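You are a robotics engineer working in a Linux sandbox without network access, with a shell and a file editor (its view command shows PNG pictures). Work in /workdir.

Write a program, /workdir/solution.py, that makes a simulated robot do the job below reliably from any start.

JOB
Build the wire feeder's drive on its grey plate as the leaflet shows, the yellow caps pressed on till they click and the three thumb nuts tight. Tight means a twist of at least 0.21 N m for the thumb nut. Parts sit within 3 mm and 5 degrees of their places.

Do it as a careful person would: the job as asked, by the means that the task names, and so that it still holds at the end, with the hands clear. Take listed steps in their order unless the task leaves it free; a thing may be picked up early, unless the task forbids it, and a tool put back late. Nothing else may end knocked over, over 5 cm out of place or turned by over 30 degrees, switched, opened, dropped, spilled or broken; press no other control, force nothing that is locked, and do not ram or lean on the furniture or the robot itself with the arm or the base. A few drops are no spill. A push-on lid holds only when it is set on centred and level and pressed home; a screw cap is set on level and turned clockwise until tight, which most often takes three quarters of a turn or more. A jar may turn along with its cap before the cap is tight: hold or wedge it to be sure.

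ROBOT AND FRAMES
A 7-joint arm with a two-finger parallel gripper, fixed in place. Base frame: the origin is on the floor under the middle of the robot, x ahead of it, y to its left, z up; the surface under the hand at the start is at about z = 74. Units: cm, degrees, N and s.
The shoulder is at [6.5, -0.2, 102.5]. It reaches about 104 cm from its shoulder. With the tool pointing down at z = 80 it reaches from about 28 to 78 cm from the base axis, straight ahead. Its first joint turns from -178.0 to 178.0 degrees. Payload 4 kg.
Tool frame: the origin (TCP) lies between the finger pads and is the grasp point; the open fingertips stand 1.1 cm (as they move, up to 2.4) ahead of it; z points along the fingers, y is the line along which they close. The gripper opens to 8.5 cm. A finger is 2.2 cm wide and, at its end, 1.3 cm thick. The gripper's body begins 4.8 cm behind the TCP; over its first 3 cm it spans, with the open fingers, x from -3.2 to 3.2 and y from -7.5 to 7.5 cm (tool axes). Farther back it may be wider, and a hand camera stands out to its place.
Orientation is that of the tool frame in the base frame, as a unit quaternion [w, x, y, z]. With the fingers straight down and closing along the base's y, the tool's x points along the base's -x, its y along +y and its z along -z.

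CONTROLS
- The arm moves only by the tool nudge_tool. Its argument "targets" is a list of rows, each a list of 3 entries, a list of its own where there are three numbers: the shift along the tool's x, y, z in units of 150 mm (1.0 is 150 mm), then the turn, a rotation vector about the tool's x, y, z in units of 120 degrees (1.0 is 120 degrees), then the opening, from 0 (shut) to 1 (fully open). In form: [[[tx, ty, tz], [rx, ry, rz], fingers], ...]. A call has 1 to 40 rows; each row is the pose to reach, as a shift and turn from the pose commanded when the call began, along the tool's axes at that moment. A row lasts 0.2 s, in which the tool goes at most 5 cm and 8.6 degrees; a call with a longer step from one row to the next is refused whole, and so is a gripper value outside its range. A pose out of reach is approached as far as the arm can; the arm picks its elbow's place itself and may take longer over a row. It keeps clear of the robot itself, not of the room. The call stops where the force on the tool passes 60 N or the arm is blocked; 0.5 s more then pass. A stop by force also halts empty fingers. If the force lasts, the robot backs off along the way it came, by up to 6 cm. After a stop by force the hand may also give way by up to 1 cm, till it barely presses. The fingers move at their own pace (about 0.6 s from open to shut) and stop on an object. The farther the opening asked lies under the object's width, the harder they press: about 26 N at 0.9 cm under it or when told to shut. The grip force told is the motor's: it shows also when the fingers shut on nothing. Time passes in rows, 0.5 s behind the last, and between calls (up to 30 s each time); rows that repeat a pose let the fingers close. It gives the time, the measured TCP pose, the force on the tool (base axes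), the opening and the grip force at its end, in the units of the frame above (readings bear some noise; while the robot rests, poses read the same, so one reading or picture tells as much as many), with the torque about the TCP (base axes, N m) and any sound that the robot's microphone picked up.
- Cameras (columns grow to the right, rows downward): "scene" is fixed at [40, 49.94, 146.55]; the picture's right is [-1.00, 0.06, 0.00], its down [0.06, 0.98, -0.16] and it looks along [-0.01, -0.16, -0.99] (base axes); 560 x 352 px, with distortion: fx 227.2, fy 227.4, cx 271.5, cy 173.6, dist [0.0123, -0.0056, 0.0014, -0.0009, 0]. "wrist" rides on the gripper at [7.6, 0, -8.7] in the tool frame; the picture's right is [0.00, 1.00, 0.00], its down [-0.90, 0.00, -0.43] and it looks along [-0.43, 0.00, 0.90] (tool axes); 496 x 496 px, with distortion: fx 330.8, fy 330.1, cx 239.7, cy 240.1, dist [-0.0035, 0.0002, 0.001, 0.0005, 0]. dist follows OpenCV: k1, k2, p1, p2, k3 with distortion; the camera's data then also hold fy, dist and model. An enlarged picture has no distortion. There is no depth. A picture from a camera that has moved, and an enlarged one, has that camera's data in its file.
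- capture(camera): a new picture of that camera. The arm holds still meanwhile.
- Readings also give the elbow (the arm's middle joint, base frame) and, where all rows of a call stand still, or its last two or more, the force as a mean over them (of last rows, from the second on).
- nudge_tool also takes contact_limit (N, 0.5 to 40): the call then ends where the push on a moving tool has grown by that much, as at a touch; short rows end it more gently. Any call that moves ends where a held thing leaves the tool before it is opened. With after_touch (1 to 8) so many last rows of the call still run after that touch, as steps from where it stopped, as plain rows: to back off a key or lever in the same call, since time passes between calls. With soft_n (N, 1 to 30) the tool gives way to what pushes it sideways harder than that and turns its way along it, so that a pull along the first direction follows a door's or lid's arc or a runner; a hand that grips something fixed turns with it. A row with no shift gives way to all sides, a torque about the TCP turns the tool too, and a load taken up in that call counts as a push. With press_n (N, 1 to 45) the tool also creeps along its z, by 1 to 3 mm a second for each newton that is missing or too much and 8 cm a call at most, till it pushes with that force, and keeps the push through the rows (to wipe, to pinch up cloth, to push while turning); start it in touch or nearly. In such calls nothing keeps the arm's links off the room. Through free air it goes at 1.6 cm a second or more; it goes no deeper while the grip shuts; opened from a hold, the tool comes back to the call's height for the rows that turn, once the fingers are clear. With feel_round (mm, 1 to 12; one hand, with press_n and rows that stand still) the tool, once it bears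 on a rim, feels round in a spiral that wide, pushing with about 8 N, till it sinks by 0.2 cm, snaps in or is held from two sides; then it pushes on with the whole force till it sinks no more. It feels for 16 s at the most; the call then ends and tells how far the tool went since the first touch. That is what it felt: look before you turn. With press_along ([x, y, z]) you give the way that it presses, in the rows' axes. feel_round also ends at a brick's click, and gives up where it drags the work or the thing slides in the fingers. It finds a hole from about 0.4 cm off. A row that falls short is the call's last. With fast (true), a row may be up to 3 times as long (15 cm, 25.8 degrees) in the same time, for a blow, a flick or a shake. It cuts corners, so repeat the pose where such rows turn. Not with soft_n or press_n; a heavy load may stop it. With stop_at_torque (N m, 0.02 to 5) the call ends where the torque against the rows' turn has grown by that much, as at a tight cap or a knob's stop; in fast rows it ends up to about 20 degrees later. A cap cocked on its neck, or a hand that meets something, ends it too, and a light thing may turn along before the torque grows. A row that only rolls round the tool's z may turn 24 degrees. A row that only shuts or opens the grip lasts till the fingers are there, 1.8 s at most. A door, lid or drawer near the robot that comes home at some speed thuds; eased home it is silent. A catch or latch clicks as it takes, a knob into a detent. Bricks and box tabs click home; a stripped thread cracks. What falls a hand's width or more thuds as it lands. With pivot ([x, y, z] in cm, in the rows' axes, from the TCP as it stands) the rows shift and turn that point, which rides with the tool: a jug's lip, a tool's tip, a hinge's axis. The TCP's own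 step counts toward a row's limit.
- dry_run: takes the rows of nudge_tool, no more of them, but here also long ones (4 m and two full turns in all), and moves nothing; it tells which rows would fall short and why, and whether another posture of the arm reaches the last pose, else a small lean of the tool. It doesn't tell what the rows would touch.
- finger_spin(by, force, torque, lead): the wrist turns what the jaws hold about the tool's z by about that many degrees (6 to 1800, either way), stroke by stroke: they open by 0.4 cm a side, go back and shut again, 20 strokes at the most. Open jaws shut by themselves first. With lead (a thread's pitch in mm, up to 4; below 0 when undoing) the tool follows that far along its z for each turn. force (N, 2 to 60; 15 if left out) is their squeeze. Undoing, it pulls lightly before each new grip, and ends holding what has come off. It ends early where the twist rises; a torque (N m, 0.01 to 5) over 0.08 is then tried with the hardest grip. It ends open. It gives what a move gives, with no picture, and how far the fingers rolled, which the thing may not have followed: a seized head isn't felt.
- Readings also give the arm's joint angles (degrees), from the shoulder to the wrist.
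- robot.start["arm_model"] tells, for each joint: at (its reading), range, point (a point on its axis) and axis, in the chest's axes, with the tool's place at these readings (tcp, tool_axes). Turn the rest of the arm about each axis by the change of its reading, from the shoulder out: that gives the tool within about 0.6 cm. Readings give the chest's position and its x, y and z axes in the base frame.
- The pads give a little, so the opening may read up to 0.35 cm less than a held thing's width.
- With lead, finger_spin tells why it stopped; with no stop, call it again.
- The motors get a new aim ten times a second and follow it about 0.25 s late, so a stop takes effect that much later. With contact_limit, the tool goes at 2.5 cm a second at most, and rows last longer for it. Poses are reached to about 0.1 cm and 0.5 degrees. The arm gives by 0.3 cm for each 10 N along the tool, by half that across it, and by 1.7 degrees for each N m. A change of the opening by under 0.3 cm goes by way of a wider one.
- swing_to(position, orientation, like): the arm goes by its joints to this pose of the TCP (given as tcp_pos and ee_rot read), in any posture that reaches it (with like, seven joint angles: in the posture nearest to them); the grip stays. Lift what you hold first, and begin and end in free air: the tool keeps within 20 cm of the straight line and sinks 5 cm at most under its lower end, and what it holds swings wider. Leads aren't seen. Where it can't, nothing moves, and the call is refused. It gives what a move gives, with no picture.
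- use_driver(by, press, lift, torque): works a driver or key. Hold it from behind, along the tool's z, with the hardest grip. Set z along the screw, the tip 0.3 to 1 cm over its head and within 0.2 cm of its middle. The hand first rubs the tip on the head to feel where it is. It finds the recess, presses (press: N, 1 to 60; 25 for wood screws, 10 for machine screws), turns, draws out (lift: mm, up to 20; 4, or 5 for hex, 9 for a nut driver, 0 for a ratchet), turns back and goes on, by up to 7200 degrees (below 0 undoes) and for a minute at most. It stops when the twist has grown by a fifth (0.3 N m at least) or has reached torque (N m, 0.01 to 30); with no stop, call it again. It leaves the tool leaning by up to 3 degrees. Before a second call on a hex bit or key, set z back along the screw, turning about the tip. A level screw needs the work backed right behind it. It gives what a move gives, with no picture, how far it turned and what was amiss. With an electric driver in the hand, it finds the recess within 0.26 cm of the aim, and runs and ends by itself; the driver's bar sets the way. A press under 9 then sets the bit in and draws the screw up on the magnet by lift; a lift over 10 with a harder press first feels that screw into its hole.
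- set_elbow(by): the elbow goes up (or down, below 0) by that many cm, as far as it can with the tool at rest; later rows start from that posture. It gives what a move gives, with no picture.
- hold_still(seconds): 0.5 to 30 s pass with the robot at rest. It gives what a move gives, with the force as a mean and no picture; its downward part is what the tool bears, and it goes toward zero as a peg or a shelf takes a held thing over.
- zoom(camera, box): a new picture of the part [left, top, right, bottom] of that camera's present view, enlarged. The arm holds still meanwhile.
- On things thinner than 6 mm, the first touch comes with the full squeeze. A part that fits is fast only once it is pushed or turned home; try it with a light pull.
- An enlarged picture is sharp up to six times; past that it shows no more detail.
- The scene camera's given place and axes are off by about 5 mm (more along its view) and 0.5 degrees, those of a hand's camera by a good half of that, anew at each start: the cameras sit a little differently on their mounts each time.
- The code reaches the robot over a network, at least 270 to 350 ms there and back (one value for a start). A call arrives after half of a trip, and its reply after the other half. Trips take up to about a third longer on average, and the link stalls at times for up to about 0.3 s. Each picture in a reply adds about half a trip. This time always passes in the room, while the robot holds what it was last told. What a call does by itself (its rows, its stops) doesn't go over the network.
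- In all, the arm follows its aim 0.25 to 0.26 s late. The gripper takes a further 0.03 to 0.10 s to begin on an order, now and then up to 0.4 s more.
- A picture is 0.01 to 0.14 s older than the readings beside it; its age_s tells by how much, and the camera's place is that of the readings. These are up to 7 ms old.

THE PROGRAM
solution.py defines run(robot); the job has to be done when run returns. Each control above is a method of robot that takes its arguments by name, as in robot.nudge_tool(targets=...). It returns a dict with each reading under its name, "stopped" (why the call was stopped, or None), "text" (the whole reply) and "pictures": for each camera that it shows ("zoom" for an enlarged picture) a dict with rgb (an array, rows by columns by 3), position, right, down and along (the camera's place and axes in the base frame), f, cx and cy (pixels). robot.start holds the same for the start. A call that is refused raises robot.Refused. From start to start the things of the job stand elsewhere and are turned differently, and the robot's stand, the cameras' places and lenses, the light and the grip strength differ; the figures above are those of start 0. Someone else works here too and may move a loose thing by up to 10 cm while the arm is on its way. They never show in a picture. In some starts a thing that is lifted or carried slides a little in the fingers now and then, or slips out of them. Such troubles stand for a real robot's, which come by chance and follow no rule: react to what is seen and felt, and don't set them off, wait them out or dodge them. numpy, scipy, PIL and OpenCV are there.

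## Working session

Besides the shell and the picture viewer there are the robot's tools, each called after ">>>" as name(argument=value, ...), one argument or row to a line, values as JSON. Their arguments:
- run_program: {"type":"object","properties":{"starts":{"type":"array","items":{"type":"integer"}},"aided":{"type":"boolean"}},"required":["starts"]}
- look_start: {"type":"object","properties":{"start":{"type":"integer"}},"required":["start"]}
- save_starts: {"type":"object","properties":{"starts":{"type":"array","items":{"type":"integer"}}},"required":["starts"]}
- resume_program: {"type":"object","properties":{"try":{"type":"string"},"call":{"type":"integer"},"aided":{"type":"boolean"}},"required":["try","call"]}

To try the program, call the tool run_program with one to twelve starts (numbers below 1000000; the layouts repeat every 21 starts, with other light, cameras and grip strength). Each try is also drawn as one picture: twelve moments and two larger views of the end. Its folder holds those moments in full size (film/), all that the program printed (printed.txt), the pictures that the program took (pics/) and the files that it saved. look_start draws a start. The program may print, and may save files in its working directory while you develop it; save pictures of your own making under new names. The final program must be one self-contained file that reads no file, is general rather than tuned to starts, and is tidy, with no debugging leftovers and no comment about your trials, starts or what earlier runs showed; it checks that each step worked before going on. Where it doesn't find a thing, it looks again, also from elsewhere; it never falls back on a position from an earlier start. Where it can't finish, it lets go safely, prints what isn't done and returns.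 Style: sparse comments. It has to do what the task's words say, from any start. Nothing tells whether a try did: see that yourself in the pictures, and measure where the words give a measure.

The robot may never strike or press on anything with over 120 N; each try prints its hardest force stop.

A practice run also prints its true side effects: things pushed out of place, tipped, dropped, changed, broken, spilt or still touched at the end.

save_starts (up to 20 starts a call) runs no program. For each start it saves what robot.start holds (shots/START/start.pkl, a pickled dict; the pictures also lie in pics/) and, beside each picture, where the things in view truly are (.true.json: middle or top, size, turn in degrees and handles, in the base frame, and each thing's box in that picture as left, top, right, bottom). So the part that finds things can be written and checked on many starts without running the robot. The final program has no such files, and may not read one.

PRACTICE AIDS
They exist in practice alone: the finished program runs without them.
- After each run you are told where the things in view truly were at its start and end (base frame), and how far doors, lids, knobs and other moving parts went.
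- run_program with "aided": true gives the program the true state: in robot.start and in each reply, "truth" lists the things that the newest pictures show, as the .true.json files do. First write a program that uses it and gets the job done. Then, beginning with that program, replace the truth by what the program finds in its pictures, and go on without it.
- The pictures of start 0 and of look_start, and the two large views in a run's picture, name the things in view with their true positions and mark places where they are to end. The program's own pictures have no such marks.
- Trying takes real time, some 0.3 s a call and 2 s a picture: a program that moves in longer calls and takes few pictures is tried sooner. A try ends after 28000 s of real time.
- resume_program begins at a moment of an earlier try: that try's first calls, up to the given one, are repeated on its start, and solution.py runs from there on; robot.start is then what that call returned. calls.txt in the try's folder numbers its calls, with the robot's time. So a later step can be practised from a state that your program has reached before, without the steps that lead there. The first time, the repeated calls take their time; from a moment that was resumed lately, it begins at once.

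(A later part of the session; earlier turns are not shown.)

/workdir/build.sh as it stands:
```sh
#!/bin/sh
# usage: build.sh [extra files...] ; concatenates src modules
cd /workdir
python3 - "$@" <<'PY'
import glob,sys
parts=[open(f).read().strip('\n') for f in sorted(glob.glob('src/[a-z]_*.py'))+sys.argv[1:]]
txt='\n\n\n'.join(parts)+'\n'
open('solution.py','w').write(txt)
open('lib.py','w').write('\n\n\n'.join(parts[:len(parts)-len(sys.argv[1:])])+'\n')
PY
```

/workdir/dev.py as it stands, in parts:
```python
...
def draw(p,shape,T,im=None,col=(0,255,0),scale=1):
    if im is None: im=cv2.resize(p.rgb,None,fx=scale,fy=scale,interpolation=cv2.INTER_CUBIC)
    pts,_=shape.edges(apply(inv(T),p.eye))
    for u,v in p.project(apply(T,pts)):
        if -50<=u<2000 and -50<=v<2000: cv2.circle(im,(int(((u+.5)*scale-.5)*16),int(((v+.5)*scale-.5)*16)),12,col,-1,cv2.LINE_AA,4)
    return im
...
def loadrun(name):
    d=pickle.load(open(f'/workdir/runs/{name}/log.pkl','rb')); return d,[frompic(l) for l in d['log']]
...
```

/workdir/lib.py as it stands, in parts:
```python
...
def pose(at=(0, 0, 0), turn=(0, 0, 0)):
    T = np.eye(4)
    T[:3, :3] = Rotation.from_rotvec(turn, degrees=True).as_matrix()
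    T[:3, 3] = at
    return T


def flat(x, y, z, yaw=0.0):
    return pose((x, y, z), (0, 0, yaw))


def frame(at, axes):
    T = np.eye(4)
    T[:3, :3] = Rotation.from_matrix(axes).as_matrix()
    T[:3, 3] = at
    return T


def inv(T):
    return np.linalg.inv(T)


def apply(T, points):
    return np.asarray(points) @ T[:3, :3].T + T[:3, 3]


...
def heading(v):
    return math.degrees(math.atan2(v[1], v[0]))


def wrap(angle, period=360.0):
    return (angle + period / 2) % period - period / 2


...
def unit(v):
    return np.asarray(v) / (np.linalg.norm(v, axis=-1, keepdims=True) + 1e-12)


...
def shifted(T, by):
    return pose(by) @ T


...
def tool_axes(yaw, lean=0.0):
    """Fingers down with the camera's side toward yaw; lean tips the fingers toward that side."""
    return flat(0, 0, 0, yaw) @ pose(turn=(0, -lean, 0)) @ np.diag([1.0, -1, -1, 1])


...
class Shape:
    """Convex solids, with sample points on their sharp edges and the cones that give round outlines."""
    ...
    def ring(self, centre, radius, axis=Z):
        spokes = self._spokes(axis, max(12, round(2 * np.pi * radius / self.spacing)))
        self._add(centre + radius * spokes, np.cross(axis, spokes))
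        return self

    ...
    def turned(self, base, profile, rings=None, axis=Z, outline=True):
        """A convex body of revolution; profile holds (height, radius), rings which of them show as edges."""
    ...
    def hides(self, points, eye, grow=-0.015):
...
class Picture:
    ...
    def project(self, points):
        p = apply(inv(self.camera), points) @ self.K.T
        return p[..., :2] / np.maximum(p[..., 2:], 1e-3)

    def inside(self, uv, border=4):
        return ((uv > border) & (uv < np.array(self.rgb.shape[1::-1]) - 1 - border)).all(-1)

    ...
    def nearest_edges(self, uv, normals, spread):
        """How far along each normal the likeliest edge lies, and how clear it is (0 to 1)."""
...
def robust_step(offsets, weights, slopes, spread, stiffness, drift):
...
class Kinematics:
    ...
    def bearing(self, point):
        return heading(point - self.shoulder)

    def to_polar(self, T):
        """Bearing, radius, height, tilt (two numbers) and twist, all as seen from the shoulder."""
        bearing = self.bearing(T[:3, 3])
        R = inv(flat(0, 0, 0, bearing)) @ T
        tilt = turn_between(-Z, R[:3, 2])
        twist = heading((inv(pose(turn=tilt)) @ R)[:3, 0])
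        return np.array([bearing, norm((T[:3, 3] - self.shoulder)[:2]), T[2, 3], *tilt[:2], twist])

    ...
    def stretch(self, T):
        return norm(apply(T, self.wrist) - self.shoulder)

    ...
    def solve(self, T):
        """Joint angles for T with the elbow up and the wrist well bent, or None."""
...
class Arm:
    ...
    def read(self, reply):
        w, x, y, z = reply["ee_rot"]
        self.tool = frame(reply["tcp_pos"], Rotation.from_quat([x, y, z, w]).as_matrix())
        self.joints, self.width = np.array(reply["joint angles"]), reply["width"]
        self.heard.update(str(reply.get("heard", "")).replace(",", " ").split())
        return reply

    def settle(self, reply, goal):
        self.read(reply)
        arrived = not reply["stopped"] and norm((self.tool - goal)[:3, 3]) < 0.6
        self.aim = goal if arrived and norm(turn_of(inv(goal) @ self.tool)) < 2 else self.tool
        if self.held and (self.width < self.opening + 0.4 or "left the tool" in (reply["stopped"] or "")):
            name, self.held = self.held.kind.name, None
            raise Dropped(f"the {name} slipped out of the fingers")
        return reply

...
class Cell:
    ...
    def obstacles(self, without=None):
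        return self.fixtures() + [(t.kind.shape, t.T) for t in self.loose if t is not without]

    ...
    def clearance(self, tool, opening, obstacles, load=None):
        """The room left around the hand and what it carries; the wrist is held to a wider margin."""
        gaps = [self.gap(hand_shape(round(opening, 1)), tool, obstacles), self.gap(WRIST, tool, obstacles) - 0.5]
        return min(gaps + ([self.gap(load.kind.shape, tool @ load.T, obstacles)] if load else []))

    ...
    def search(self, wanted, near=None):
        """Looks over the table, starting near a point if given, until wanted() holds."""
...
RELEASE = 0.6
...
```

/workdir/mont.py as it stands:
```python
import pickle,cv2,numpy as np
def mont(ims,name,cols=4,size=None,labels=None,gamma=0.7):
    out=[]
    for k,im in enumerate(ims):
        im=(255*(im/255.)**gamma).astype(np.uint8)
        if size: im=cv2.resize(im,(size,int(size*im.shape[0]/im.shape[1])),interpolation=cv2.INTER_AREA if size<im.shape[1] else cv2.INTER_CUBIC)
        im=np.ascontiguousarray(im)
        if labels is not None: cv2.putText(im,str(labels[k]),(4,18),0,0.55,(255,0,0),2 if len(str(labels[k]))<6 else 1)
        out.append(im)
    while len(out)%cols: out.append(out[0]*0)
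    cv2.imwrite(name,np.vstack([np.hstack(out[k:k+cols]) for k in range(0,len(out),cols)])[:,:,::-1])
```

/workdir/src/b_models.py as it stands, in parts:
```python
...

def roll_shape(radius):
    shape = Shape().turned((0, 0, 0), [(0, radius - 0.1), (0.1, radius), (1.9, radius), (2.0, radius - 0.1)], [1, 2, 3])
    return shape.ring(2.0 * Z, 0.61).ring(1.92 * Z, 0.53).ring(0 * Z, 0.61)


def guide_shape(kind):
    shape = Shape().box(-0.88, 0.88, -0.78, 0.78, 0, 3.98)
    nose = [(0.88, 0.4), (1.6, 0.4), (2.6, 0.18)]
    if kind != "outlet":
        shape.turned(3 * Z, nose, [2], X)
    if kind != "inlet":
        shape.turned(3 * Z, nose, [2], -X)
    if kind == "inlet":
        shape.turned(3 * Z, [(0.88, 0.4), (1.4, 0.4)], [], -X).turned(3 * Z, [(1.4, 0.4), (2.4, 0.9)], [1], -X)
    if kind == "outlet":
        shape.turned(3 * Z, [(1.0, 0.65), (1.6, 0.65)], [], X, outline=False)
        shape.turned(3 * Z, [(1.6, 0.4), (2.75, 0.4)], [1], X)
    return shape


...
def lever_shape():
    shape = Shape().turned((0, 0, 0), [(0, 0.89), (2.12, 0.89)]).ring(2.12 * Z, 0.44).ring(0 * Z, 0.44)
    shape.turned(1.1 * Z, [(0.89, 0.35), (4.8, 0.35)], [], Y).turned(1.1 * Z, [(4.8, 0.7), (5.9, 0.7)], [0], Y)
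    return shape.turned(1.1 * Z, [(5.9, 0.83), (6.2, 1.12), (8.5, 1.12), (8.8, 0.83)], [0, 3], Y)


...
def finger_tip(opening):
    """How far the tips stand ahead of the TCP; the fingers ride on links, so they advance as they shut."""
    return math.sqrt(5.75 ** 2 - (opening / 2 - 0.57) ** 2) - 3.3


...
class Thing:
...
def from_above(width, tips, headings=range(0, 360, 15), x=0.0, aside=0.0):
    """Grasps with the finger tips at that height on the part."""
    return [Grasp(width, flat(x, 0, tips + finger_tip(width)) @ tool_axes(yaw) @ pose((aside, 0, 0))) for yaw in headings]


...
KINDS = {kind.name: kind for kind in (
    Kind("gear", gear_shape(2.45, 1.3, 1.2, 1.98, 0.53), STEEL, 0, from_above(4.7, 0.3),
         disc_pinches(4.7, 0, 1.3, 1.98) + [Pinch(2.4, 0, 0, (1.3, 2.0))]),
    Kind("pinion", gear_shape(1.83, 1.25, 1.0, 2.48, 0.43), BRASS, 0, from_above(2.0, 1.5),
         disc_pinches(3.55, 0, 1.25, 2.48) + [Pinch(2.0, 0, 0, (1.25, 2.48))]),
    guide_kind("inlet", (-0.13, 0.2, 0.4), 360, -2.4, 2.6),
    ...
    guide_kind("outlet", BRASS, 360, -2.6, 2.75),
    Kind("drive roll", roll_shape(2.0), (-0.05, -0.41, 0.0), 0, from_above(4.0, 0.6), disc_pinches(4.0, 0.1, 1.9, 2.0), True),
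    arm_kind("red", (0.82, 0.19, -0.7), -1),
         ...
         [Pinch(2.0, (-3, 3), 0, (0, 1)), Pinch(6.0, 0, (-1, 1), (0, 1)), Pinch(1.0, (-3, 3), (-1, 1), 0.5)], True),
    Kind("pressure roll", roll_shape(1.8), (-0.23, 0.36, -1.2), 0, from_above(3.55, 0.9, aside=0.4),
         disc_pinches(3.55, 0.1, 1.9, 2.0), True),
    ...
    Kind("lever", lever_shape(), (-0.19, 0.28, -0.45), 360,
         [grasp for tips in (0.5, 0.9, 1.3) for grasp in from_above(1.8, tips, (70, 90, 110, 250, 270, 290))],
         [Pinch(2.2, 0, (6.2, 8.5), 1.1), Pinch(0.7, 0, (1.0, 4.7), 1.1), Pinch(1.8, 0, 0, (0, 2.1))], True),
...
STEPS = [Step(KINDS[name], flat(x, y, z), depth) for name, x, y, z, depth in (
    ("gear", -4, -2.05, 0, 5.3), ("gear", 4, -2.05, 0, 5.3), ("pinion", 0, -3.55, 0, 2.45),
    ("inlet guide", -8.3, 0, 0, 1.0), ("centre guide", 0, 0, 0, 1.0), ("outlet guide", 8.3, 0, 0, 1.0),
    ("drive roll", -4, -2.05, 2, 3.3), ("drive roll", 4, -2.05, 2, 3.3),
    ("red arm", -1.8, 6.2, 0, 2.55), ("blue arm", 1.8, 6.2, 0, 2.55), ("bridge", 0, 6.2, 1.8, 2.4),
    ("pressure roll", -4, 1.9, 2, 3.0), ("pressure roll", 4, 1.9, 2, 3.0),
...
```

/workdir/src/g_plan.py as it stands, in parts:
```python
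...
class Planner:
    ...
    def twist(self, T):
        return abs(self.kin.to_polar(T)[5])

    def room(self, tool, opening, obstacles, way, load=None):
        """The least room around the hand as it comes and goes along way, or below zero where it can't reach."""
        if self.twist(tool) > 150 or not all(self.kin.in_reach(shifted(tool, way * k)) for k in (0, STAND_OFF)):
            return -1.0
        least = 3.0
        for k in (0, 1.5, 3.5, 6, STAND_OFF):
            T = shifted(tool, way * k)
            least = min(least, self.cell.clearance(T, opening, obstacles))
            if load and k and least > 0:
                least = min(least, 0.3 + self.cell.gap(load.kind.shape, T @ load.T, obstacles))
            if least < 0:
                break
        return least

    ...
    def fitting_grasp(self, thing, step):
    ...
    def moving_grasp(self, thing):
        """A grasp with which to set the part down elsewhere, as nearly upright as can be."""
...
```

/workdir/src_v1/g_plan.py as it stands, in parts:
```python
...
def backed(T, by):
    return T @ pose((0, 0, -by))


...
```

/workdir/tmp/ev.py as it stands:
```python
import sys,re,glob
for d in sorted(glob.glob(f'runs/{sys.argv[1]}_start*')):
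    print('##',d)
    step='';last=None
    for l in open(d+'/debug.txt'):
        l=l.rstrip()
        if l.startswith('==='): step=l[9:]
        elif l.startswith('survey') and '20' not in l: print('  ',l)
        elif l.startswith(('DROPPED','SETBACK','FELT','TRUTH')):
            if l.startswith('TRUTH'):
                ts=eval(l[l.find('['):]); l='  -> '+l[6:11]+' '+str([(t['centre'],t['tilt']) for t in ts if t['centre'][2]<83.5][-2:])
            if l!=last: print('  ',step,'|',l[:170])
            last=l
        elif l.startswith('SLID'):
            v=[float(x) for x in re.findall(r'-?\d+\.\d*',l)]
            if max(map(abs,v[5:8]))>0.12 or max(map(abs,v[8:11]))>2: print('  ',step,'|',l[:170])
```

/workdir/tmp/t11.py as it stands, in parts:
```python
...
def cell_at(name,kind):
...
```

View /workdir/tmp/a.png

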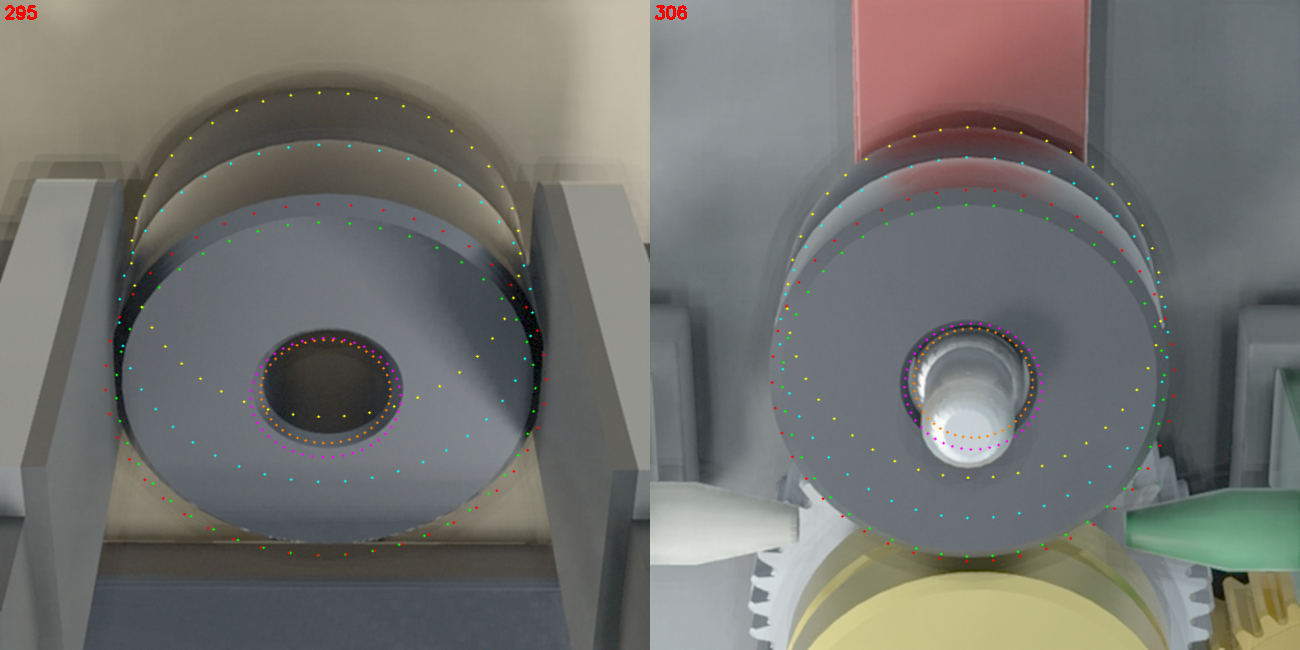

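```bash
cd /workdir && cat > tmp/t14.py <<'E'
exec(open('/workdir/dev.py').read())
from scipy.optimize import least_squares
import glob
kind=sys.argv[1]
def ringfit(p,T,r,h,covers,full,spread=4):
    """fit radius and x,y centre of a ring at given height"""
    out=None; c=np.zeros(2)
    for sp in (spread,3,2,1.5):
        a=np.radians(np.arange(0,360,3)); 
        P=apply(T,np.c_[c[0]+r*np.cos(a),c[1]+r*np.sin(a),0*a+h])
        keep=p.inside(p.project(P))
        for sh,pl in covers: keep&=~sh.hides(apply(inv(pl),P),apply(inv(pl),p.eye),0.08)
        eye=apply(inv(T),p.eye)
        if not full: keep&=(np.cos(a)*eye[0]+np.sin(a)*eye[1])>0.4*np.hypot(*eye[:2])
        a=a[keep]; P=P[keep]; uv=p.project(P)
        tang=p.project(P+0.01*(np.c_[-np.sin(a),np.cos(a),0*a]@T[:3,:3].T))-uv
        n=unit(tang)[:,::-1]*(-1,1)
        off,w=p.nearest_edges(uv,n,sp)
        J=np.stack([((p.project(P+0.01*v@T[:3,:3].T)-uv)*n).sum(1)/0.01 for v in (np.c_[np.cos(a),np.sin(a),0*a],np.tile(X,(len(a),1)),np.tile(Y,(len(a),1)))],1)
        st=robust_step(off,w,J,sp,np.eye(3)*1,np.zeros(3))
        r+=st[0]; c+=st[1:]
    return r,c,np.mean(w*(np.abs(off-J@st)<1.5))
d=pickle.load(open('/workdir/runs/018_start10/log.pkl','rb'))
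print({(t['name'],tuple(t['size']),t['centre'][2]) for l in d['log'][:60] for t in l['truth'] if 'roll' in t['name']})
for run in ('018_start10','018_start4','018_start16'):
    d,pics=loadrun(run)
    ps=[p for p in pics if p.l.get('kind')==kind]
    for p in (ps[0],):
        T=p.l['guess']; T=frame(T[:3,3],np.eye(3)); T=T@flat(0,0,0,heading(p.tool[:3,0]))
        for h in (2.0,1.9,1.85,1.8):
            print(run,h,'z',round(T[2,3],2),[ (round(r,3),c.round(3).tolist(),round(m,2)) for r,c,m in (ringfit(p,T,r0,h+dh,[p.hand],full,7) for r0,dh,full in ((1.7,0,True),(0.6,0,True),(1.8,-0.1,False)))])
        print('   bottom',ringfit(p,T,1.8,0.1,[p.hand],False),'mid',ringfit(p,T,1.8,1.0,[p.hand],False))
E
python3 tmp/t14.py "pressure roll"
```

```text
{('pressure roll', (3.6, 3.6, 2.0), 75.0), ('grooved drive roll', (4.0, 4.0, 2.0), 75.0)}
018_start10 2.0 z 74.01 [(np.float64(1.669), [0.096, -0.016], np.float32(0.87)), (np.float64(0.608), [0.103, -0.016], np.float32(0.94)), (np.float64(1.77), [0.131, -0.016], np.float32(0.94))]
018_start10 1.9 z 74.01 [(np.float64(1.684), [0.017, -0.017], np.float32(0.9)), (np.float64(0.615), [0.021, -0.017], np.float32(0.94)), (np.float64(1.788), [0.05, -0.016], np.float32(0.94))]
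018_start10 1.85 z 74.01 [(np.float64(1.693), [-0.025, -0.017], np.float32(0.9)), (np.float64(0.618), [-0.021, -0.017], np.float32(0.94)), (np.float64(1.797), [0.009, -0.017], np.float32(0.94))]
018_start10 1.8 z 74.01 [(np.float64(1.701), [-0.066, -0.017], np.float32(0.9)), (np.float64(0.559), [0.003, -0.046], np.float32(0.68)), (np.float64(1.806), [-0.032, -0.017], np.float32(0.94))]
   bottom (np.float64(1.7785967981279256), array([ 0.083, -0.02 ]), np.float32(0.705084)) mid (np.float64(1.7868139009752708), array([ 0.066, -0.017]), np.float32(1.0))
018_start4 2.0 z 73.92 [(np.float64(1.668), [0.031, 0.001], np.float32(0.77)), (np.float64(0.6), [0.013, 0.003], np.float32(0.68)), (np.float64(1.78), [0.05, 0.005], np.float32(0.79))]
018_start4 1.9 z 73.92 [(np.float64(1.685), [-0.051, -0.002], np.float32(0.77)), (np.float64(0.531), [0.011, 0.001], np.float32(1.0)), (np.float64(1.798), [-0.031, 0.003], np.float32(0.79))]
018_start4 1.85 z 73.92 [(np.float64(1.694), [-0.092, -0.003], np.float32(0.77)), (np.float64(0.533), [-0.03, -0.001], np.float32(1.0)), (np.float64(1.806), [-0.071, 0.002], np.float32(0.79))]
018_start4 1.8 z 73.92 [(np.float64(1.702), [-0.133, -0.005], np.float32(0.77)), (np.float64(0.536), [-0.071, -0.002], np.float32(1.0)), (np.float64(1.816), [-0.112, 0.0], np.float32(0.79))]
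   bottom (np.float64(1.7961326056326634), array([-0.013, -0.008]), np.float32(0.70345074)) mid (np.float64(1.790777968434433), array([-0.007, -0.002]), np.float32(1.0))
018_start16 2.0 z 73.97 [(np.float64(1.67), [0.054, 0.027], np.float32(0.93)), (np.float64(0.601), [0.041, 0.033], np.float32(0.78)), (np.float64(1.779), [0.077, 0.022], np.float32(0.76))]
018_start16 1.9 z 73.97 [(np.float64(1.688), [-0.03, 0.027], np.float32(0.93)), (np.float64(0.607), [-0.043, 0.033], np.float32(0.78)), (np.float64(1.798), [-0.007, 0.022], np.float32(0.76))]
018_start16 1.85 z 73.97 [(np.float64(1.696), [-0.072, 0.027], np.float32(0.94)), (np.float64(0.533), [-0.008, 0.027], np.float32(1.0)), (np.float64(1.805), [-0.047, 0.022], np.float32(0.76))]
018_start16 1.8 z 73.97 [(np.float64(1.705), [-0.114, 0.026], np.float32(0.92)), (np.float64(0.536), [-0.05, 0.027], np.float32(1.0)), (np.float64(1.814), [-0.088, 0.022], np.float32(0.76))]
   bottom (np.float64(1.803018488748244), array([-0.  ,  0.03]), np.float32(0.45246407)) mid (np.float64(1.790850904533915), array([0.018, 0.028]), np.float32(0.99312866))
```

```bash
cd /workdir && python3 tmp/t14.py "drive roll" | grep -v ' 1.8 \| 1.85 ' | sed 's/np.float[0-9]*//g' | cut -c1-200
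cat > tmp/t13.py <<'E'
exec(open('/workdir/dev.py').read())
ims=[];lab=[]
d,pics=loadrun('018_start10')
for k in ('drive roll','gear','pinion'):
    ps=[p for p in pics if p.l.get('kind')==k]
    p=ps[1]
    ims.append(draw(p,KINDS[k].shape,p.l['T'])); lab.append(str(p.l['n']))
mont(ims,'tmp/a.png',cols=3,size=450,labels=lab,gamma=0.8)
E
python3 tmp/t13.py
```

```text
{('pressure roll', (3.6, 3.6, 2.0), 75.0), ('grooved drive roll', (4.0, 4.0, 2.0), 75.0)}
018_start10 2.0 z 73.98 [((1.871), [0.018, -0.022], (1.0)), ((0.609), [0.019, -0.021], (1.0)), ((1.891), [-0.062, -0.022], (1.0))]
018_start10 1.9 z 73.98 [((1.891), [-0.062, -0.022], (1.0)), ((0.615), [-0.061, -0.021], (1.0)), ((1.91), [-0.142, -0.022], (1.0))]
   bottom ((2.067896822295177), array([-0.461, -0.006]), (0.6333792)) mid ((2.0985120175732974), array([-0.6  , -0.019]), (0.73834467))
018_start4 2.0 z 73.94 [((1.815), [-0.02, -0.008], (0.38)), ((0.606), [0.033, -0.005], (0.84)), ((1.879), [-0.035, -0.006], (0.98))]
018_start4 1.9 z 73.94 [((1.831), [0.019, -0.005], (0.42)), ((0.612), [-0.048, -0.007], (0.85)), ((1.899), [-0.117, -0.008], (0.98))]
   bottom ((2.104071378112752), array([-0.487, -0.019]), (0.78635675)) mid ((2.1622124075994273), array([-0.658, -0.019]), (0.9774096))
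018_start16 2.0 z 73.94 [((1.864), [0.067, 0.034], (0.88)), ((0.61), [0.068, 0.033], (0.86)), ((1.881), [-0.01, 0.033], (0.96))]
018_start16 1.9 z 73.94 [((1.884), [-0.013, 0.033], (0.88)), ((0.616), [-0.011, 0.033], (0.86)), ((1.9), [-0.088, 0.032], (0.95))]
   bottom ((2.111144981122771), array([-0.452,  0.033]), (0.9314083)) mid ((2.169603890244087), array([-0.623,  0.036]), (1.0))
```

View /workdir/tmp/a.png

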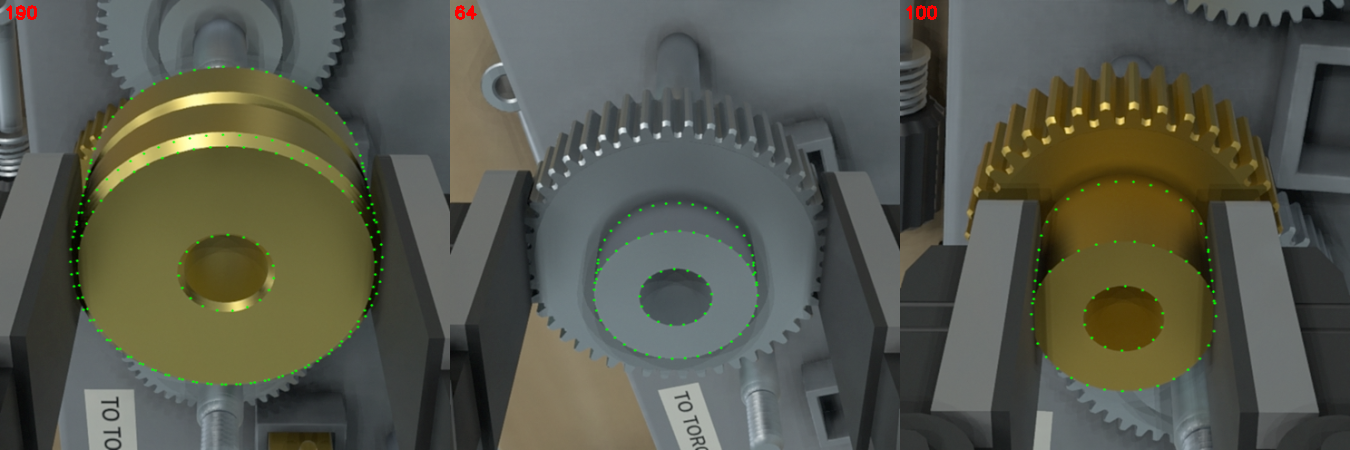

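```bash
cd /workdir && python3 tmp/ev.py 018 | grep -A1 DROPPED | grep -v '^--' | sed 's/slipped out of the fingers//; s/DROPPED the//' | cut -c1-150 | head -70
```

```text
   nut 716.3 |  nut  [42.04 47.67 86.22] [-2.447 17.247  5.192]
   nut 716.3 |   -> True  []
   cap 627.6 |  cap  [ 53.22 -24.4   82.91] [25.91  -2.952  1.911]
   cap 627.6 |   -> True  []
   lever 685.9 |  lever  [44.11  5.96 86.04] [ -4.441 -12.091   5.046]
   lever 685.9 |   -> True  [([47.9, -0.1, 75.1], 0), ([46.5, 1.2, 75.1], 0)]
   inlet guide 226.5 |  fingers missed the inlet guide [26.38 43.84 88.28] [-15.86   -1.551   7.264]
   inlet guide 226.5 |   -> True  [([28.6, 44.3, 76.0], 0)]
   inlet guide 226.5 |  fingers missed the inlet guide [26.23 43.99 88.13] [-16.072  -1.551   7.114]
   inlet guide 226.5 |   -> True  [([28.6, 44.3, 76.0], 0)]
   inlet guide 226.5 |  fingers missed the inlet guide [26.21 43.99 88.19] [-16.086  -1.565   7.174]
   inlet guide 226.5 |   -> True  [([28.6, 44.3, 76.0], 0)]
   inlet guide 226.5 |  fingers missed the inlet guide [26.3  43.79 88.3 ] [-15.881  -1.643   7.284]
   inlet guide 226.5 |   -> True  [([28.6, 44.3, 76.0], 0)]
   inlet guide 226.5 |  fingers missed the inlet guide [26.28 43.98 88.23] [-16.03   -1.523   7.214]
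   inlet guide 226.5 |   -> True  [([28.6, 44.3, 76.0], 0)]
   inlet guide 226.5 |  fingers missed the inlet guide [26.17 43.87 88.22] [-16.03   -1.678   7.204]
   inlet guide 226.5 |   -> True  [([28.6, 44.3, 76.0], 0)]
   inlet guide 226.5 |  fingers missed the inlet guide [26.33 44.   88.19] [-16.009  -1.473   7.174]
   inlet guide 226.5 |   -> True  [([28.6, 44.3, 76.0], 0)]
   inlet guide 226.5 |  fingers missed the inlet guide [26.29 43.88 88.14] [-15.952  -1.586   7.124]
   inlet guide 226.5 |   -> True  [([28.6, 44.3, 76.0], 0)]
   gear 92.5 |  gear  [25.62 41.88 89.07] [-9.98  -8.496  8.035]
   gear 92.5 |   -> False [([23.5, 50.5, 75.5], 144)]
   drive roll 1453.3 |  fingers missed the drive roll [31.19 59.69 86.02] [-18.668   8.018   4.981]
   drive roll 1453.3 |   -> True  [([31.3, 59.8, 75.0], 0), ([33.1, 66.2, 75.0], 0)]
   pressure roll 1683.3 |  pressure roll  [54.21 29.27 89.04] [19.13   2.861  7.999]
   pressure roll 1683.3 |   -> True  [([60.3, 19.2, 75.0], 0)]
   gear 148.8 |  gear  [24.14 38.33 88.9 ] [ -3.544 -12.04    7.833]
   gear 148.8 |   -> True  [([30.9, 45.7, 82.0], 0)]
   pressure roll 1109.1 |  pressure roll  [60.36 11.22 83.52] [41.232 -5.565  2.449]
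   pressure roll 1109.1 |   -> True  [([57.1, 12.9, 75.0], 0), ([61.5, 17.7, 75.0], 0)]
   drive roll 461.8 |  drive roll  [18.62 38.34 87.55] [-17.44  -10.918   6.625]
   drive roll 461.8 |   -> True  [([15.0, 50.6, 75.0], 0)]
   blue arm 559.7 |  blue arm  [31.02 48.43 93.72] [-15.81    4.987  12.789]
   blue arm 559.7 |   -> True  [([23.0, 50.3, 76.5], 0)]
   bridge 671.2 |  bridge  [66.48 17.95 85.53] [30.815  8.517  4.598]
   bridge 671.2 |   -> True  [([66.5, 18.1, 74.5], 0)]
   lever 916.2 |  lever  [53.44 18.16 86.83] [21.448 -0.557  5.901]
   lever 916.2 |   -> True  [([54.7, 21.5, 75.1], 0)]
   nut 1422.0 |  nut  [22.32 49.89 85.95] [-22.993  -0.137   5.021]
   nut 1422.0 |   -> True  []
   nut 1422.0 |  nut  [10.49 52.75 84.67] [-33.379  -6.483   3.744]
   nut 1422.0 |   -> True  []
   nut 1212.4 |  fingers missed the nut [33.34 73.48 85.41] [-31.886  19.346   4.456]
   nut 1212.4 |   -> True  []
```

```bash
cd /workdir && grep -n -B3 -A6 "DROPPED the gear" runs/018_start13/debug.txt | cut -c1-220 | head -14; cat > tmp/t13.py <<'E'
exec(open('/workdir/dev.py').read())
d,pics=loadrun('018_start13')
import re
L=open('runs/018_start13/debug.txt').read().split('\n')
i=[k for k,l in enumerate(L) if l.startswith('DROPPED the gear')][0]
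n=int(re.search(r'\[(\d+) ',L[i-1]).group(1))
ps=[p for p in pics if n<=p.l['n']<n+40][:8]
mont([p.rgb for p in ps],'tmp/a.png',cols=4,size=330,labels=[str(p.l['n']) for p in ps],gamma=0.8)
E
python3 tmp/t13.py
```

```text
41-first [ 0.005 -0.013  0.01 ] 0.77 free [-0.063 -0.008  0.054] [ 0.245 -0.475  0.   ] 0.8
42-   [82 141.1] nudge_tool {'targets': 5} tcp [18.16, 57.05, 85.54] F [-0.9, 0.1, -3.2] w 4.66 q [86, 47, 16, 72, -13, 63, 9]  
43-   [84 145.2] nudge_tool {'targets': 17} tcp [25.62, 41.88, 89.07] F [0.1, -0.2, -0.1] w 3.39 q [72, 30, 11, 97, -7, 53, 42] STOP stopped in row 11: the held thing left the tool 
44:DROPPED the gear slipped out of the fingers [25.62 41.88 89.07] [-9.98  -8.496  8.035]
45-   [85 146.4] nudge_tool {'targets': 2} tcp [25.51, 41.88, 94.21] F [0.3, 0.2, -0.1] w 8.53 q [72, 26, 11, 93, -6, 62, 40]  
46-   [87 150.2] nudge_tool {'targets': 13} tcp [25.13, 40.99, 105.95] F [0.9, -1.2, 0.4] w 8.53 q [79, 9, 17, 96, -4, 60, 4]  
47-   [91 156.8] nudge_tool {'targets': 11} tcp [30.95, 32.96, 105.85] F [0.9, -0.2, -0.1] w 8.53 q [72, 4, 21, 102, -2, 59, 2]  
48-   [95 163.5] nudge_tool {'targets': 12} tcp [26.89, 54.23, 105.89] F [-0.6, 0.5, -0.3] w 8.53 q [79, 27, 16, 72, -9, 68, 6]  
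49-   [99 170.3] nudge_tool {'targets': 13} tcp [9.15, 60.92, 106.0] F [0.0, -0.4, 0.5] w 8.53 q [93, 31, 11, 64, -6, 70, 4]  
50-   [102 175.9] nudge_tool {'targets': 19} tcp [50.06, 51.9, 105.87] F [0.1, -0.9, -0.3] w 8.53 q [56, 44, 19, 42, -15, 81, 7]  
```

View /workdir/tmp/a.png

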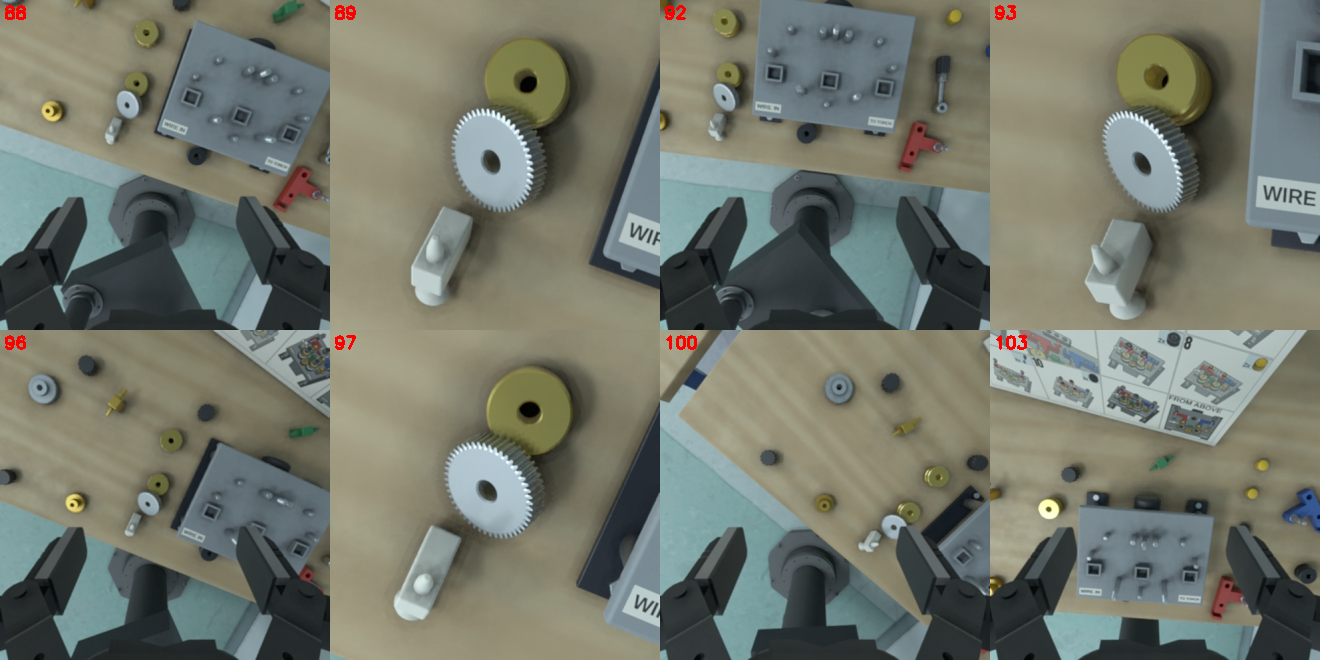

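```bash
cd /workdir && cp -r src tmp/src_v2 && python3 - <<'E'
import re
p='src/b_models.py'; s=open(p).read()
old=s[s.index("def roll_shape"):s.index("def guide_shape")]
new='''def roll_shape(radius):
    shape = Shape().turned((0, 0, 0), [(0, radius - 0.11), (0.12, radius), (1.87, radius), (1.99, radius - 0.11)])
    for z, bore in ((0, 0.61), (0.08, 0.53), (1.91, 0.53), (1.99, 0.61)):
        shape.ring(z * Z, bore)
    return shape


'''
s=s.replace(old,new)
s=s.replace('roll_shape(2.0)','roll_shape(1.98)').replace('roll_shape(1.8)','roll_shape(1.78).ring(Z, 1.79)')
s=s.replace("turned(1.1 * Z, [(0.89, 0.35), (4.8, 0.35)], [], Y)","turned(1.1 * Z, [(0.89, 0.33), (4.8, 0.33)], [], Y)")
open(p,'w').write(s)
E
./build.sh && cat > tmp/t15.py <<'E'
exec(open('/workdir/tmp/t11.py').read().split("if __name__")[0])
d,c,pl,step,th=cell_at('018_start9','lever'); c.loose=[]
print(c.kin.range.tolist())
for step in STEPS[15:17]:
    print(step.place[:3,3])
    for tips in (0.5,0.9,1.3):
        for aside in (-0.4,0,0.4):
            out=[]
            for h in (60,70,80,90,100,110,120,240,250,260,270,280,290,300):
                g=from_above(1.8,tips,(h,),aside=aside)[0]
                tool=c.plate@step.place@g.hold
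                r=min(c.clearance(shifted(tool,k*Z),g.width+RELEASE,c.obstacles()) for k in (0,1.5))
                own=c.clearance(tool,g.width+0.7,[(step.kind.shape,c.plate@step.place)])
                if r>0.05: out.append((h,round(float(r),2),round(float(own),2)))
            print(' ',tips,aside,out)
    c.fitted.append(Thing(step.kind,c.plate@step.place))
E
python3 tmp/t15.py
```

```text
[[-175.0, 175.0], [-126.0, 126.0], [-175.0, 175.0], [2.0, 145.0], [-175.0, 175.0], [-117.0, 117.0], [-175.0, 175.0]]
[-8.8  2.8  0. ]
  0.5 -0.4 [(290, 0.14, 0.34)]
  0.5 0 []
  0.5 0.4 [(110, 0.14, 0.34)]
  0.9 -0.4 [(280, 0.09, 0.37), (290, 0.14, 0.34)]
  0.9 0 [(110, 0.07, 0.37), (290, 0.07, 0.37)]
  0.9 0.4 [(100, 0.09, 0.38), (110, 0.14, 0.34)]
  1.3 -0.4 [(280, 0.29, 0.37), (290, 0.18, 0.37)]
  1.3 0 [(110, 0.07, 0.37), (290, 0.07, 0.37)]
  1.3 0.4 [(100, 0.28, 0.38), (110, 0.18, 0.36)]
[8.8 2.8 0. ]
  0.5 -0.4 [(250, 0.14, 0.34)]
  0.5 0 []
  0.5 0.4 [(70, 0.14, 0.34)]
  0.9 -0.4 [(250, 0.14, 0.34), (260, 0.09, 0.37)]
  0.9 0 [(70, 0.17, 0.37), (250, 0.17, 0.37)]
  0.9 0.4 [(70, 0.14, 0.34), (80, 0.09, 0.38)]
  1.3 -0.4 [(70, 0.14, 0.37), (250, 0.18, 0.37), (260, 0.29, 0.37)]
  1.3 0 [(60, 0.19, 0.25), (70, 0.33, 0.37), (240, 0.19, 0.25), (250, 0.33, 0.37)]
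  1.3 0.4 [(70, 0.18, 0.36), (80, 0.28, 0.38), (250, 0.14, 0.36)]
```

```bash
cd /workdir && for s in 4 10 16 18; do awk '/=== STEP lever/{f=1} /=== STEP nut/{f=0} f' runs/018_start$s/debug.txt | grep '^grasp\|^SLID\|^placed\|^FELT\|^short' | cut -c1-150; done | head -40; grep -h '^placed' runs/01[78]_*/debug.txt | python3 -c "
import sys,re,numpy as np
v=np.array([[float(x) for x in re.findall(r'-?\d+\.\d*',l)] for l in sys.stdin]); print(len(v)); print(np.abs(v[:,:6]).max(0), np.percentile(np.abs(v[:,:6]),95,axis=0), np.sort(v[:,6])[:12])"
```

```text
grasp lever [66.695 28.705 73.949] 0 None 1.8 3.4000000000000004 [ 25.315  67.132  77.69    0.      0.    100.405]
grasp lever [53.471 18.028 73.95 ] 0 None 1.8 3.4000000000000004 [20.801 50.771 77.691  0.    -0.    27.474]
grasp lever [53.164 17.792 73.949] 0 None 1.8 3.4000000000000004 [20.674 50.399 77.69   0.001 -0.    46.277]
short [0.012 0.05  0.858]
FELT [-0.028  0.12  -0.032]
placed [ 0.019 -0.058 -0.084] [-0.175 -0.467  0.868] 0.89
grasp lever [69.802 -3.029 73.949] 0 None 1.8 3.4000000000000004 [  -2.718   63.864   77.69    -0.      -0.    -125.52 ]
SLID [-0.067 -0.033  0.013] 0.84 0.78 free [-0.001 -0.009  0.012] [-0.217  0.759 -0.295] 0.86
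short [ 0.028 -0.019  1.092]
FELT [ 0.018 -0.009 -0.038]
placed [ 0.056 -0.002 -0.061] [-0.215  0.037  2.837] 0.85
grasp lever [47.903  3.631 74.018] 0 [0. 0. 1.] 1.8 3.4000000000000004 [  6.195  40.859  77.534 -12.216 -15.836 -37.647]
grasp lever [47.978  3.657 74.018] 0 [0. 0. 1.] 1.8 2.5 [  6.225  40.938  77.534 -12.259 -15.803 -37.804]
grasp lever [47.959  3.644 74.018] 0 [0. 0. 1.] 1.8 2.5 [  6.208  40.918  77.534 -12.252 -15.808 -37.78 ]
grasp lever [47.961  3.628 74.018] 0 [0. 0. 1.] 1.8 2.5 [  6.187  40.919  77.534 -12.257 -15.804 -37.799]
grasp lever [47.975  3.667 74.018] 0 [0. 0. 1.] 1.8 2.5 [  6.239  40.936  77.534 -12.267 -15.796 -37.833]
grasp lever [47.963  3.649 74.018] 0 [0. 0. 1.] 1.8 2.5 [  6.215  40.923  77.534 -12.256 -15.804 -37.795]
grasp lever [47.966  3.67  74.018] 0 [0. 0. 1.] 1.8 2.5 [  6.245  40.927  77.534 -12.268 -15.795 -37.838]
grasp lever [47.962  3.667 74.018] 0 [0. 0. 1.] 1.8 2.5 [  6.239  40.923  77.534 -12.257 -15.804 -37.796]
grasp lever [47.966  3.645 74.018] 0 [0. 0. 1.] 1.8 2.5 [  6.21   40.925  77.534 -12.258 -15.803 -37.799]
grasp lever [47.964  3.643 74.018] 0 [0. 0. 1.] 1.8 2.5 [  6.206  40.923  77.534 -12.246 -15.812 -37.758]
grasp lever [47.988  3.648 74.018] 0 [0. 0. 1.] 1.8 2.5 [  6.21   40.946  77.534 -12.255 -15.806 -37.789]
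grasp lever [47.966  3.666 74.018] 0 [0. 0. 1.] 1.8 2.5 [  6.239  40.928  77.534 -12.266 -15.797 -37.828]
grasp lever [47.971  3.636 74.018] 0 [0. 0. 1.] 1.8 2.5 [  6.197  40.929  77.534 -12.261 -15.801 -37.813]
grasp lever [47.973  3.639 74.018] 0 [0. 0. 1.] 1.8 2.5 [  6.201  40.932  77.534 -12.264 -15.798 -37.824]
grasp lever [47.937  3.651 74.018] 0 [0. 0. 1.] 1.8 2.5 [  6.223  40.896  77.534 -12.258 -15.804 -37.799]
grasp lever [47.94   3.652 74.018] 0 [0. 0. 1.] 1.8 2.5 [  6.223  40.9    77.534 -12.264 -15.798 -37.824]
grasp lever [47.977  3.634 74.018] 0 [0. 0. 1.] 1.8 2.5 [  6.192  40.934  77.534 -12.252 -15.808 -37.778]
grasp lever [47.969  3.644 74.018] 0 [0. 0. 1.] 1.8 2.5 [  6.207  40.927  77.534 -12.242 -15.815 -37.744]
grasp lever [47.953  3.65  74.018] 0 [0. 0. 1.] 1.8 2.5 [  6.218  40.912  77.534 -12.255 -15.806 -37.788]
grasp lever [47.951  3.65  74.018] 0 [0. 0. 1.] 1.8 2.5 [  6.219  40.91   77.534 -12.26  -15.801 -37.81 ]
grasp lever [47.98   3.657 74.018] 0 [0. 0. 1.] 1.8 2.5 [  6.225  40.941  77.534 -12.27  -15.794 -37.844]
grasp lever [47.08   5.055 74.018] 0 [0. 0. 1.] 1.8 3.4000000000000004 [  8.732  40.262  77.287 -22.436 -19.915 -48.405]
grasp lever [52.402 28.379 74.016] 0 None 1.8 3.4000000000000004 [  31.455   54.384   77.756   -0.       0.    -109.482]
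short [ 0.052 -0.019  1.01 ]
FELT [0.042 0.141 0.01 ]
placed [ 0.035 -0.001  0.216] [-0.977 -0.671  1.399] 0.83
grasp lever [ 45.948 -17.304  74.018] 0 None 1.8 3.4000000000000004 [-23.426  43.526  77.759  -0.001  -0.    -83.136]
short [ 0.066 -0.086 -0.032]
placed [ 0.041  0.014 -0.072] [ 0.272  0.515 -0.744] 0.86
226
[0.136 0.201 1.329 1.214 1.507 2.837] [0.09075 0.08375 0.1875  0.635   0.72175 0.97   ] [0.18 0.27 0.41 0.6  0.62 0.66 0.68 0.68 0.68 0.69 0.69 0.7 ]
```

```bash
cd /workdir && awk '/=== STEP lever/{f=1} /=== STEP nut/{f=0} f' runs/018_start10/debug.txt | grep '^close\|^SETB' | cut -c1-100 | sed -n '2,8p'; awk '/=== STEP lever/{f=1} f' runs/018_start10/debug.txt | grep -B1 '^close' | sed -n '4,5p' | cut -c1-60;  for f in runs/01[78]_*/debug.txt; do awk -v f=$f '/=== STEP/{s=$3" "$4} /^   \[/{n=$1} /^placed/{ if ($NF<0.62) print f,s,n,$0}' $f; done | cut -c1-150
```

```text
SETBACK the lever wasn't where it was looked for
SETBACK the lever wasn't where it was looked for
SETBACK the lever wasn't where it was looked for
close look [ 0.005 -0.016 -0.   ] [-0.     0.    -0.056] 0.93
close look [ 0.062  0.002 -0.   ] [-0.     0.     0.102] 0.89
close look [-0.067 -0.06  -0.   ] [-0.     0.    -0.242] 0.87
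close look [ 0.044 -0.052 -0.   ] [-0.     0.    -0.073] 0.87
   [472 1414.5] set_elbow {'by': 20} tcp [42.52, 8.86, 85.1]
close look [ 0.062  0.002 -0.   ] [-0.     0.     0.102] 0.8
runs/018_start13/debug.txt drive roll [728 placed [ 0.037 -0.201 -0.683] [ 0.134  0.067 -0.001] 0.18
runs/018_start13/debug.txt drive roll [775 placed [-0.006  0.09  -0.141] [ 0.052 -1.143 -0.002] 0.27
runs/018_start14/debug.txt drive roll [479 placed [ 0.042 -0.058 -1.329] [-1.214  0.058 -0.005] 0.41
runs/018_start16/debug.txt nut 1369.4 [738 placed [ 0.057 -0.06  -0.   ] [-0.132 -1.507 -0.003] 0.6
```

```bash
cd /workdir && awk '/=== STEP lever/{f=1} f' runs/018_start10/debug.txt | grep -A3 '^grasp' | sed -n '1,12p' | cut -c1-100; cat > tmp/t13.py <<'E'
exec(open('/workdir/dev.py').read())
d,pics=loadrun('018_start10')
import re
L=open('runs/018_start10/debug.txt').read().split('\n')
i=[k for k,l in enumerate(L) if l.startswith('grasp lever')][1]
n=int(re.search(r'\[(\d+) ',L[i+1]).group(1))
ps=[p for p in pics if n<=p.l['n']<n+40][:4]
mont([p.rgb for p in ps],'tmp/a.png',cols=4,size=330,labels=[str(p.l['n']) for p in ps],gamma=0.8)
E
python3 tmp/t13.py
```

```text
grasp lever [47.903  3.631 74.018] 0 [0. 0. 1.] 1.8 3.4000000000000004 [  6.195  40.859  77.534 -12.
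   [378 720.1] nudge_tool {'targets': 18} tcp [44.04, 6.02, 86.15] F [-0.4, -0.2, 0.4] w 3.36 q [38,
grasp lever [47.978  3.657 74.018] 0 [0. 0. 1.] 1.8 2.5 [  6.225  40.938  77.534 -12.259 -15.803 -37
   [382 753.9] nudge_tool {'targets': 7} tcp [44.05, 5.97, 86.0] F [0.1, 0.0, -0.2] w 2.47 q [39, 21
grasp lever [47.959  3.644 74.018] 0 [0. 0. 1.] 1.8 2.5 [  6.208  40.918  77.534 -12.252 -15.808 -37
   [386 786.7] nudge_tool {'targets': 7} tcp [44.03, 6.07, 86.0] F [0.3, -0.4, -0.1] w 2.47 q [40, 2
grasp lever [47.961  3.628 74.018] 0 [0. 0. 1.] 1.8 2.5 [  6.187  40.919  77.534 -12.257 -15.804 -37
   [390 820.4] nudge_tool {'targets': 7} tcp [44.04, 5.98, 85.9] F [0.8, -0.2, 0.0] w 2.47 q [39, 21
grasp lever [47.975  3.667 74.018] 0 [0. 0. 1.] 1.8 2.5 [  6.239  40.936  77.534 -12.267 -15.796 -37
   [394 854.1] nudge_tool {'targets': 7} tcp [44.13, 6.05, 85.99] F [-0.3, 0.0, -0.1] w 2.47 q [39, 
SETBACK the lever wasn't where it was looked for
grasp lever [47.963  3.649 74.018] 0 [0. 0. 1.] 1.8 2.5 [  6.215  40.923  77.534 -12.256 -15.804 -37
```

View /workdir/tmp/a.png

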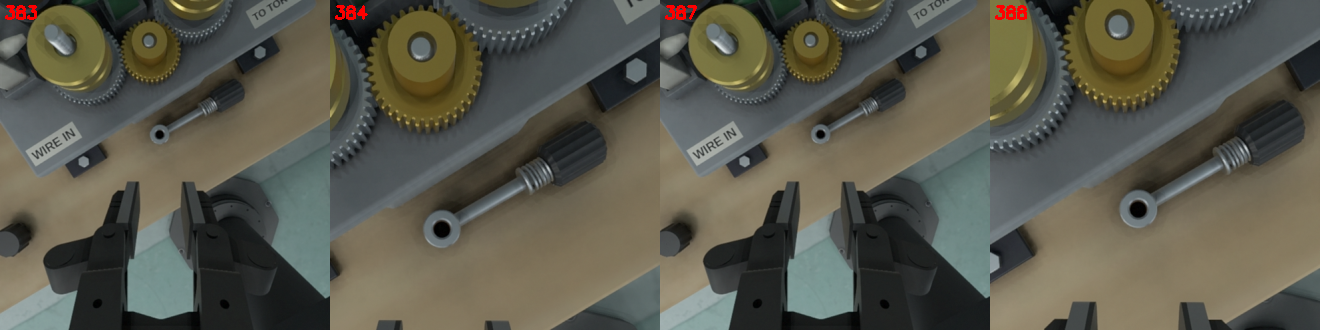

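```bash
cd /workdir && python3 - <<'E'
p='src/b_models.py'; s=open(p).read()
s=s.replace("[grasp for tips in (0.5, 0.9, 1.3) for grasp in from_above(1.8, tips, (70, 90, 110, 250, 270, 290))]",
"[grasp for tips in (0.9, 1.3) for side in (-1, 1)\n          for grasp in from_above(1.8, tips, side * np.array([70, 80, 100, 110]), aside=0.4 * side)]")
open(p,'w').write(s)
p='src/g_plan.py'; s=open(p).read()
s=s.replace("self.twist(tool) > 150","self.twist(tool) > 168")
open(p,'w').write(s)
E
./build.sh; cat > tmp/t16.py <<'E'
exec(open('/workdir/tmp/t11.py').read().split("if __name__")[0])
for name,kind in (('018_start0','pressure roll'),('018_start9','cap'),('018_start11','inlet guide')):
    d,c,pl,step,th=cell_at(name,kind)
    rel=inv(c.plate)@th.T
    print(name,kind,'plate frame',rel[:3,3],'polar',c.kin.to_polar(th.T)[:2],'plate yaw rel',wrap(heading(c.plate[:3,1])-c.kin.bearing(th.middle)))
    t0=time.time(); g=pl.fitting_grasp(th,step) or pl.moving_grasp(th)
    if g: print('   ',g.width,g.opening,g.rest,c.kin.to_polar(th.T@g.hold),c.kin.solve(th.T@g.hold),round(time.time()-t0,1))
    ahead=heading(c.plate[:3,1]); w=step.kind.grasps[0].width
    if step.kind.period: continue
    for yaw,sg in ((0,1),(180,-1)):
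        for lean in (0,10,20,30,40):
            T=flat(*th.T[:3,3])@flat(0,0,1.0)@tool_axes(ahead+yaw,lean*sg)@pose((0,0,-finger_tip(w)+0.5))
            print('    ',yaw,lean,round(min(c.clearance(backed(T,k),w+0.7,c.obstacles(th)) for k in (0,3,6)),2),round(c.kin.stretch(T)),round(c.kin.stretch(backed(T,9))),c.kin.solve(T))
E
python3 tmp/t16.py
```

```text
018_start0 pressure roll plate frame [ 3.43  -8.538 -6.998] polar [48.909 33.495] plate yaw rel -3.7885186948969647
     0 0 -0.29 34 36 [ 48.668  33.588   0.    127.442   0.005  18.972  -3.55 ]
     0 10 -0.35 28 30 None
     0 20 1.07 23 23 None
     0 30 1.07 17 15 None
     0 40 1.07 13 8 None
     180 0 -0.27 34 36 None
     180 10 0.73 28 30 None
     180 20 1.07 23 23 None
     180 30 1.07 17 15 None
     180 40 1.07 13 8 None
018_start9 cap plate frame [ 1.375 -8.411 -6.998] polar [44.132 43.555] plate yaw rel 0.9010448307938645
     0 0 -0.15 44 46 [ 43.979  40.159   0.    108.352  -0.004  31.479   1.068]
     0 10 0.6 38 39 None
     0 20 1.2 32 32 None
     0 30 1.23 27 24 None
     0 40 1.27 23 17 None
     180 0 -0.15 44 46 None
     180 10 0.6 38 39 None
     180 20 1.2 33 32 None
     180 30 1.23 27 24 None
     180 40 1.27 23 17 None
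018_start11 inlet guide plate frame [-14.639   0.297  -6.999] polar [63.015 49.707] plate yaw rel -17.95920177376641
    1.56 3.16 [0. 0. 1.] [ 64.986  48.477  76.765 -40.913 -28.743 -54.909] [  93.954   53.541    0.     115.307   86.69    49.718 -165.392] 3.6
```

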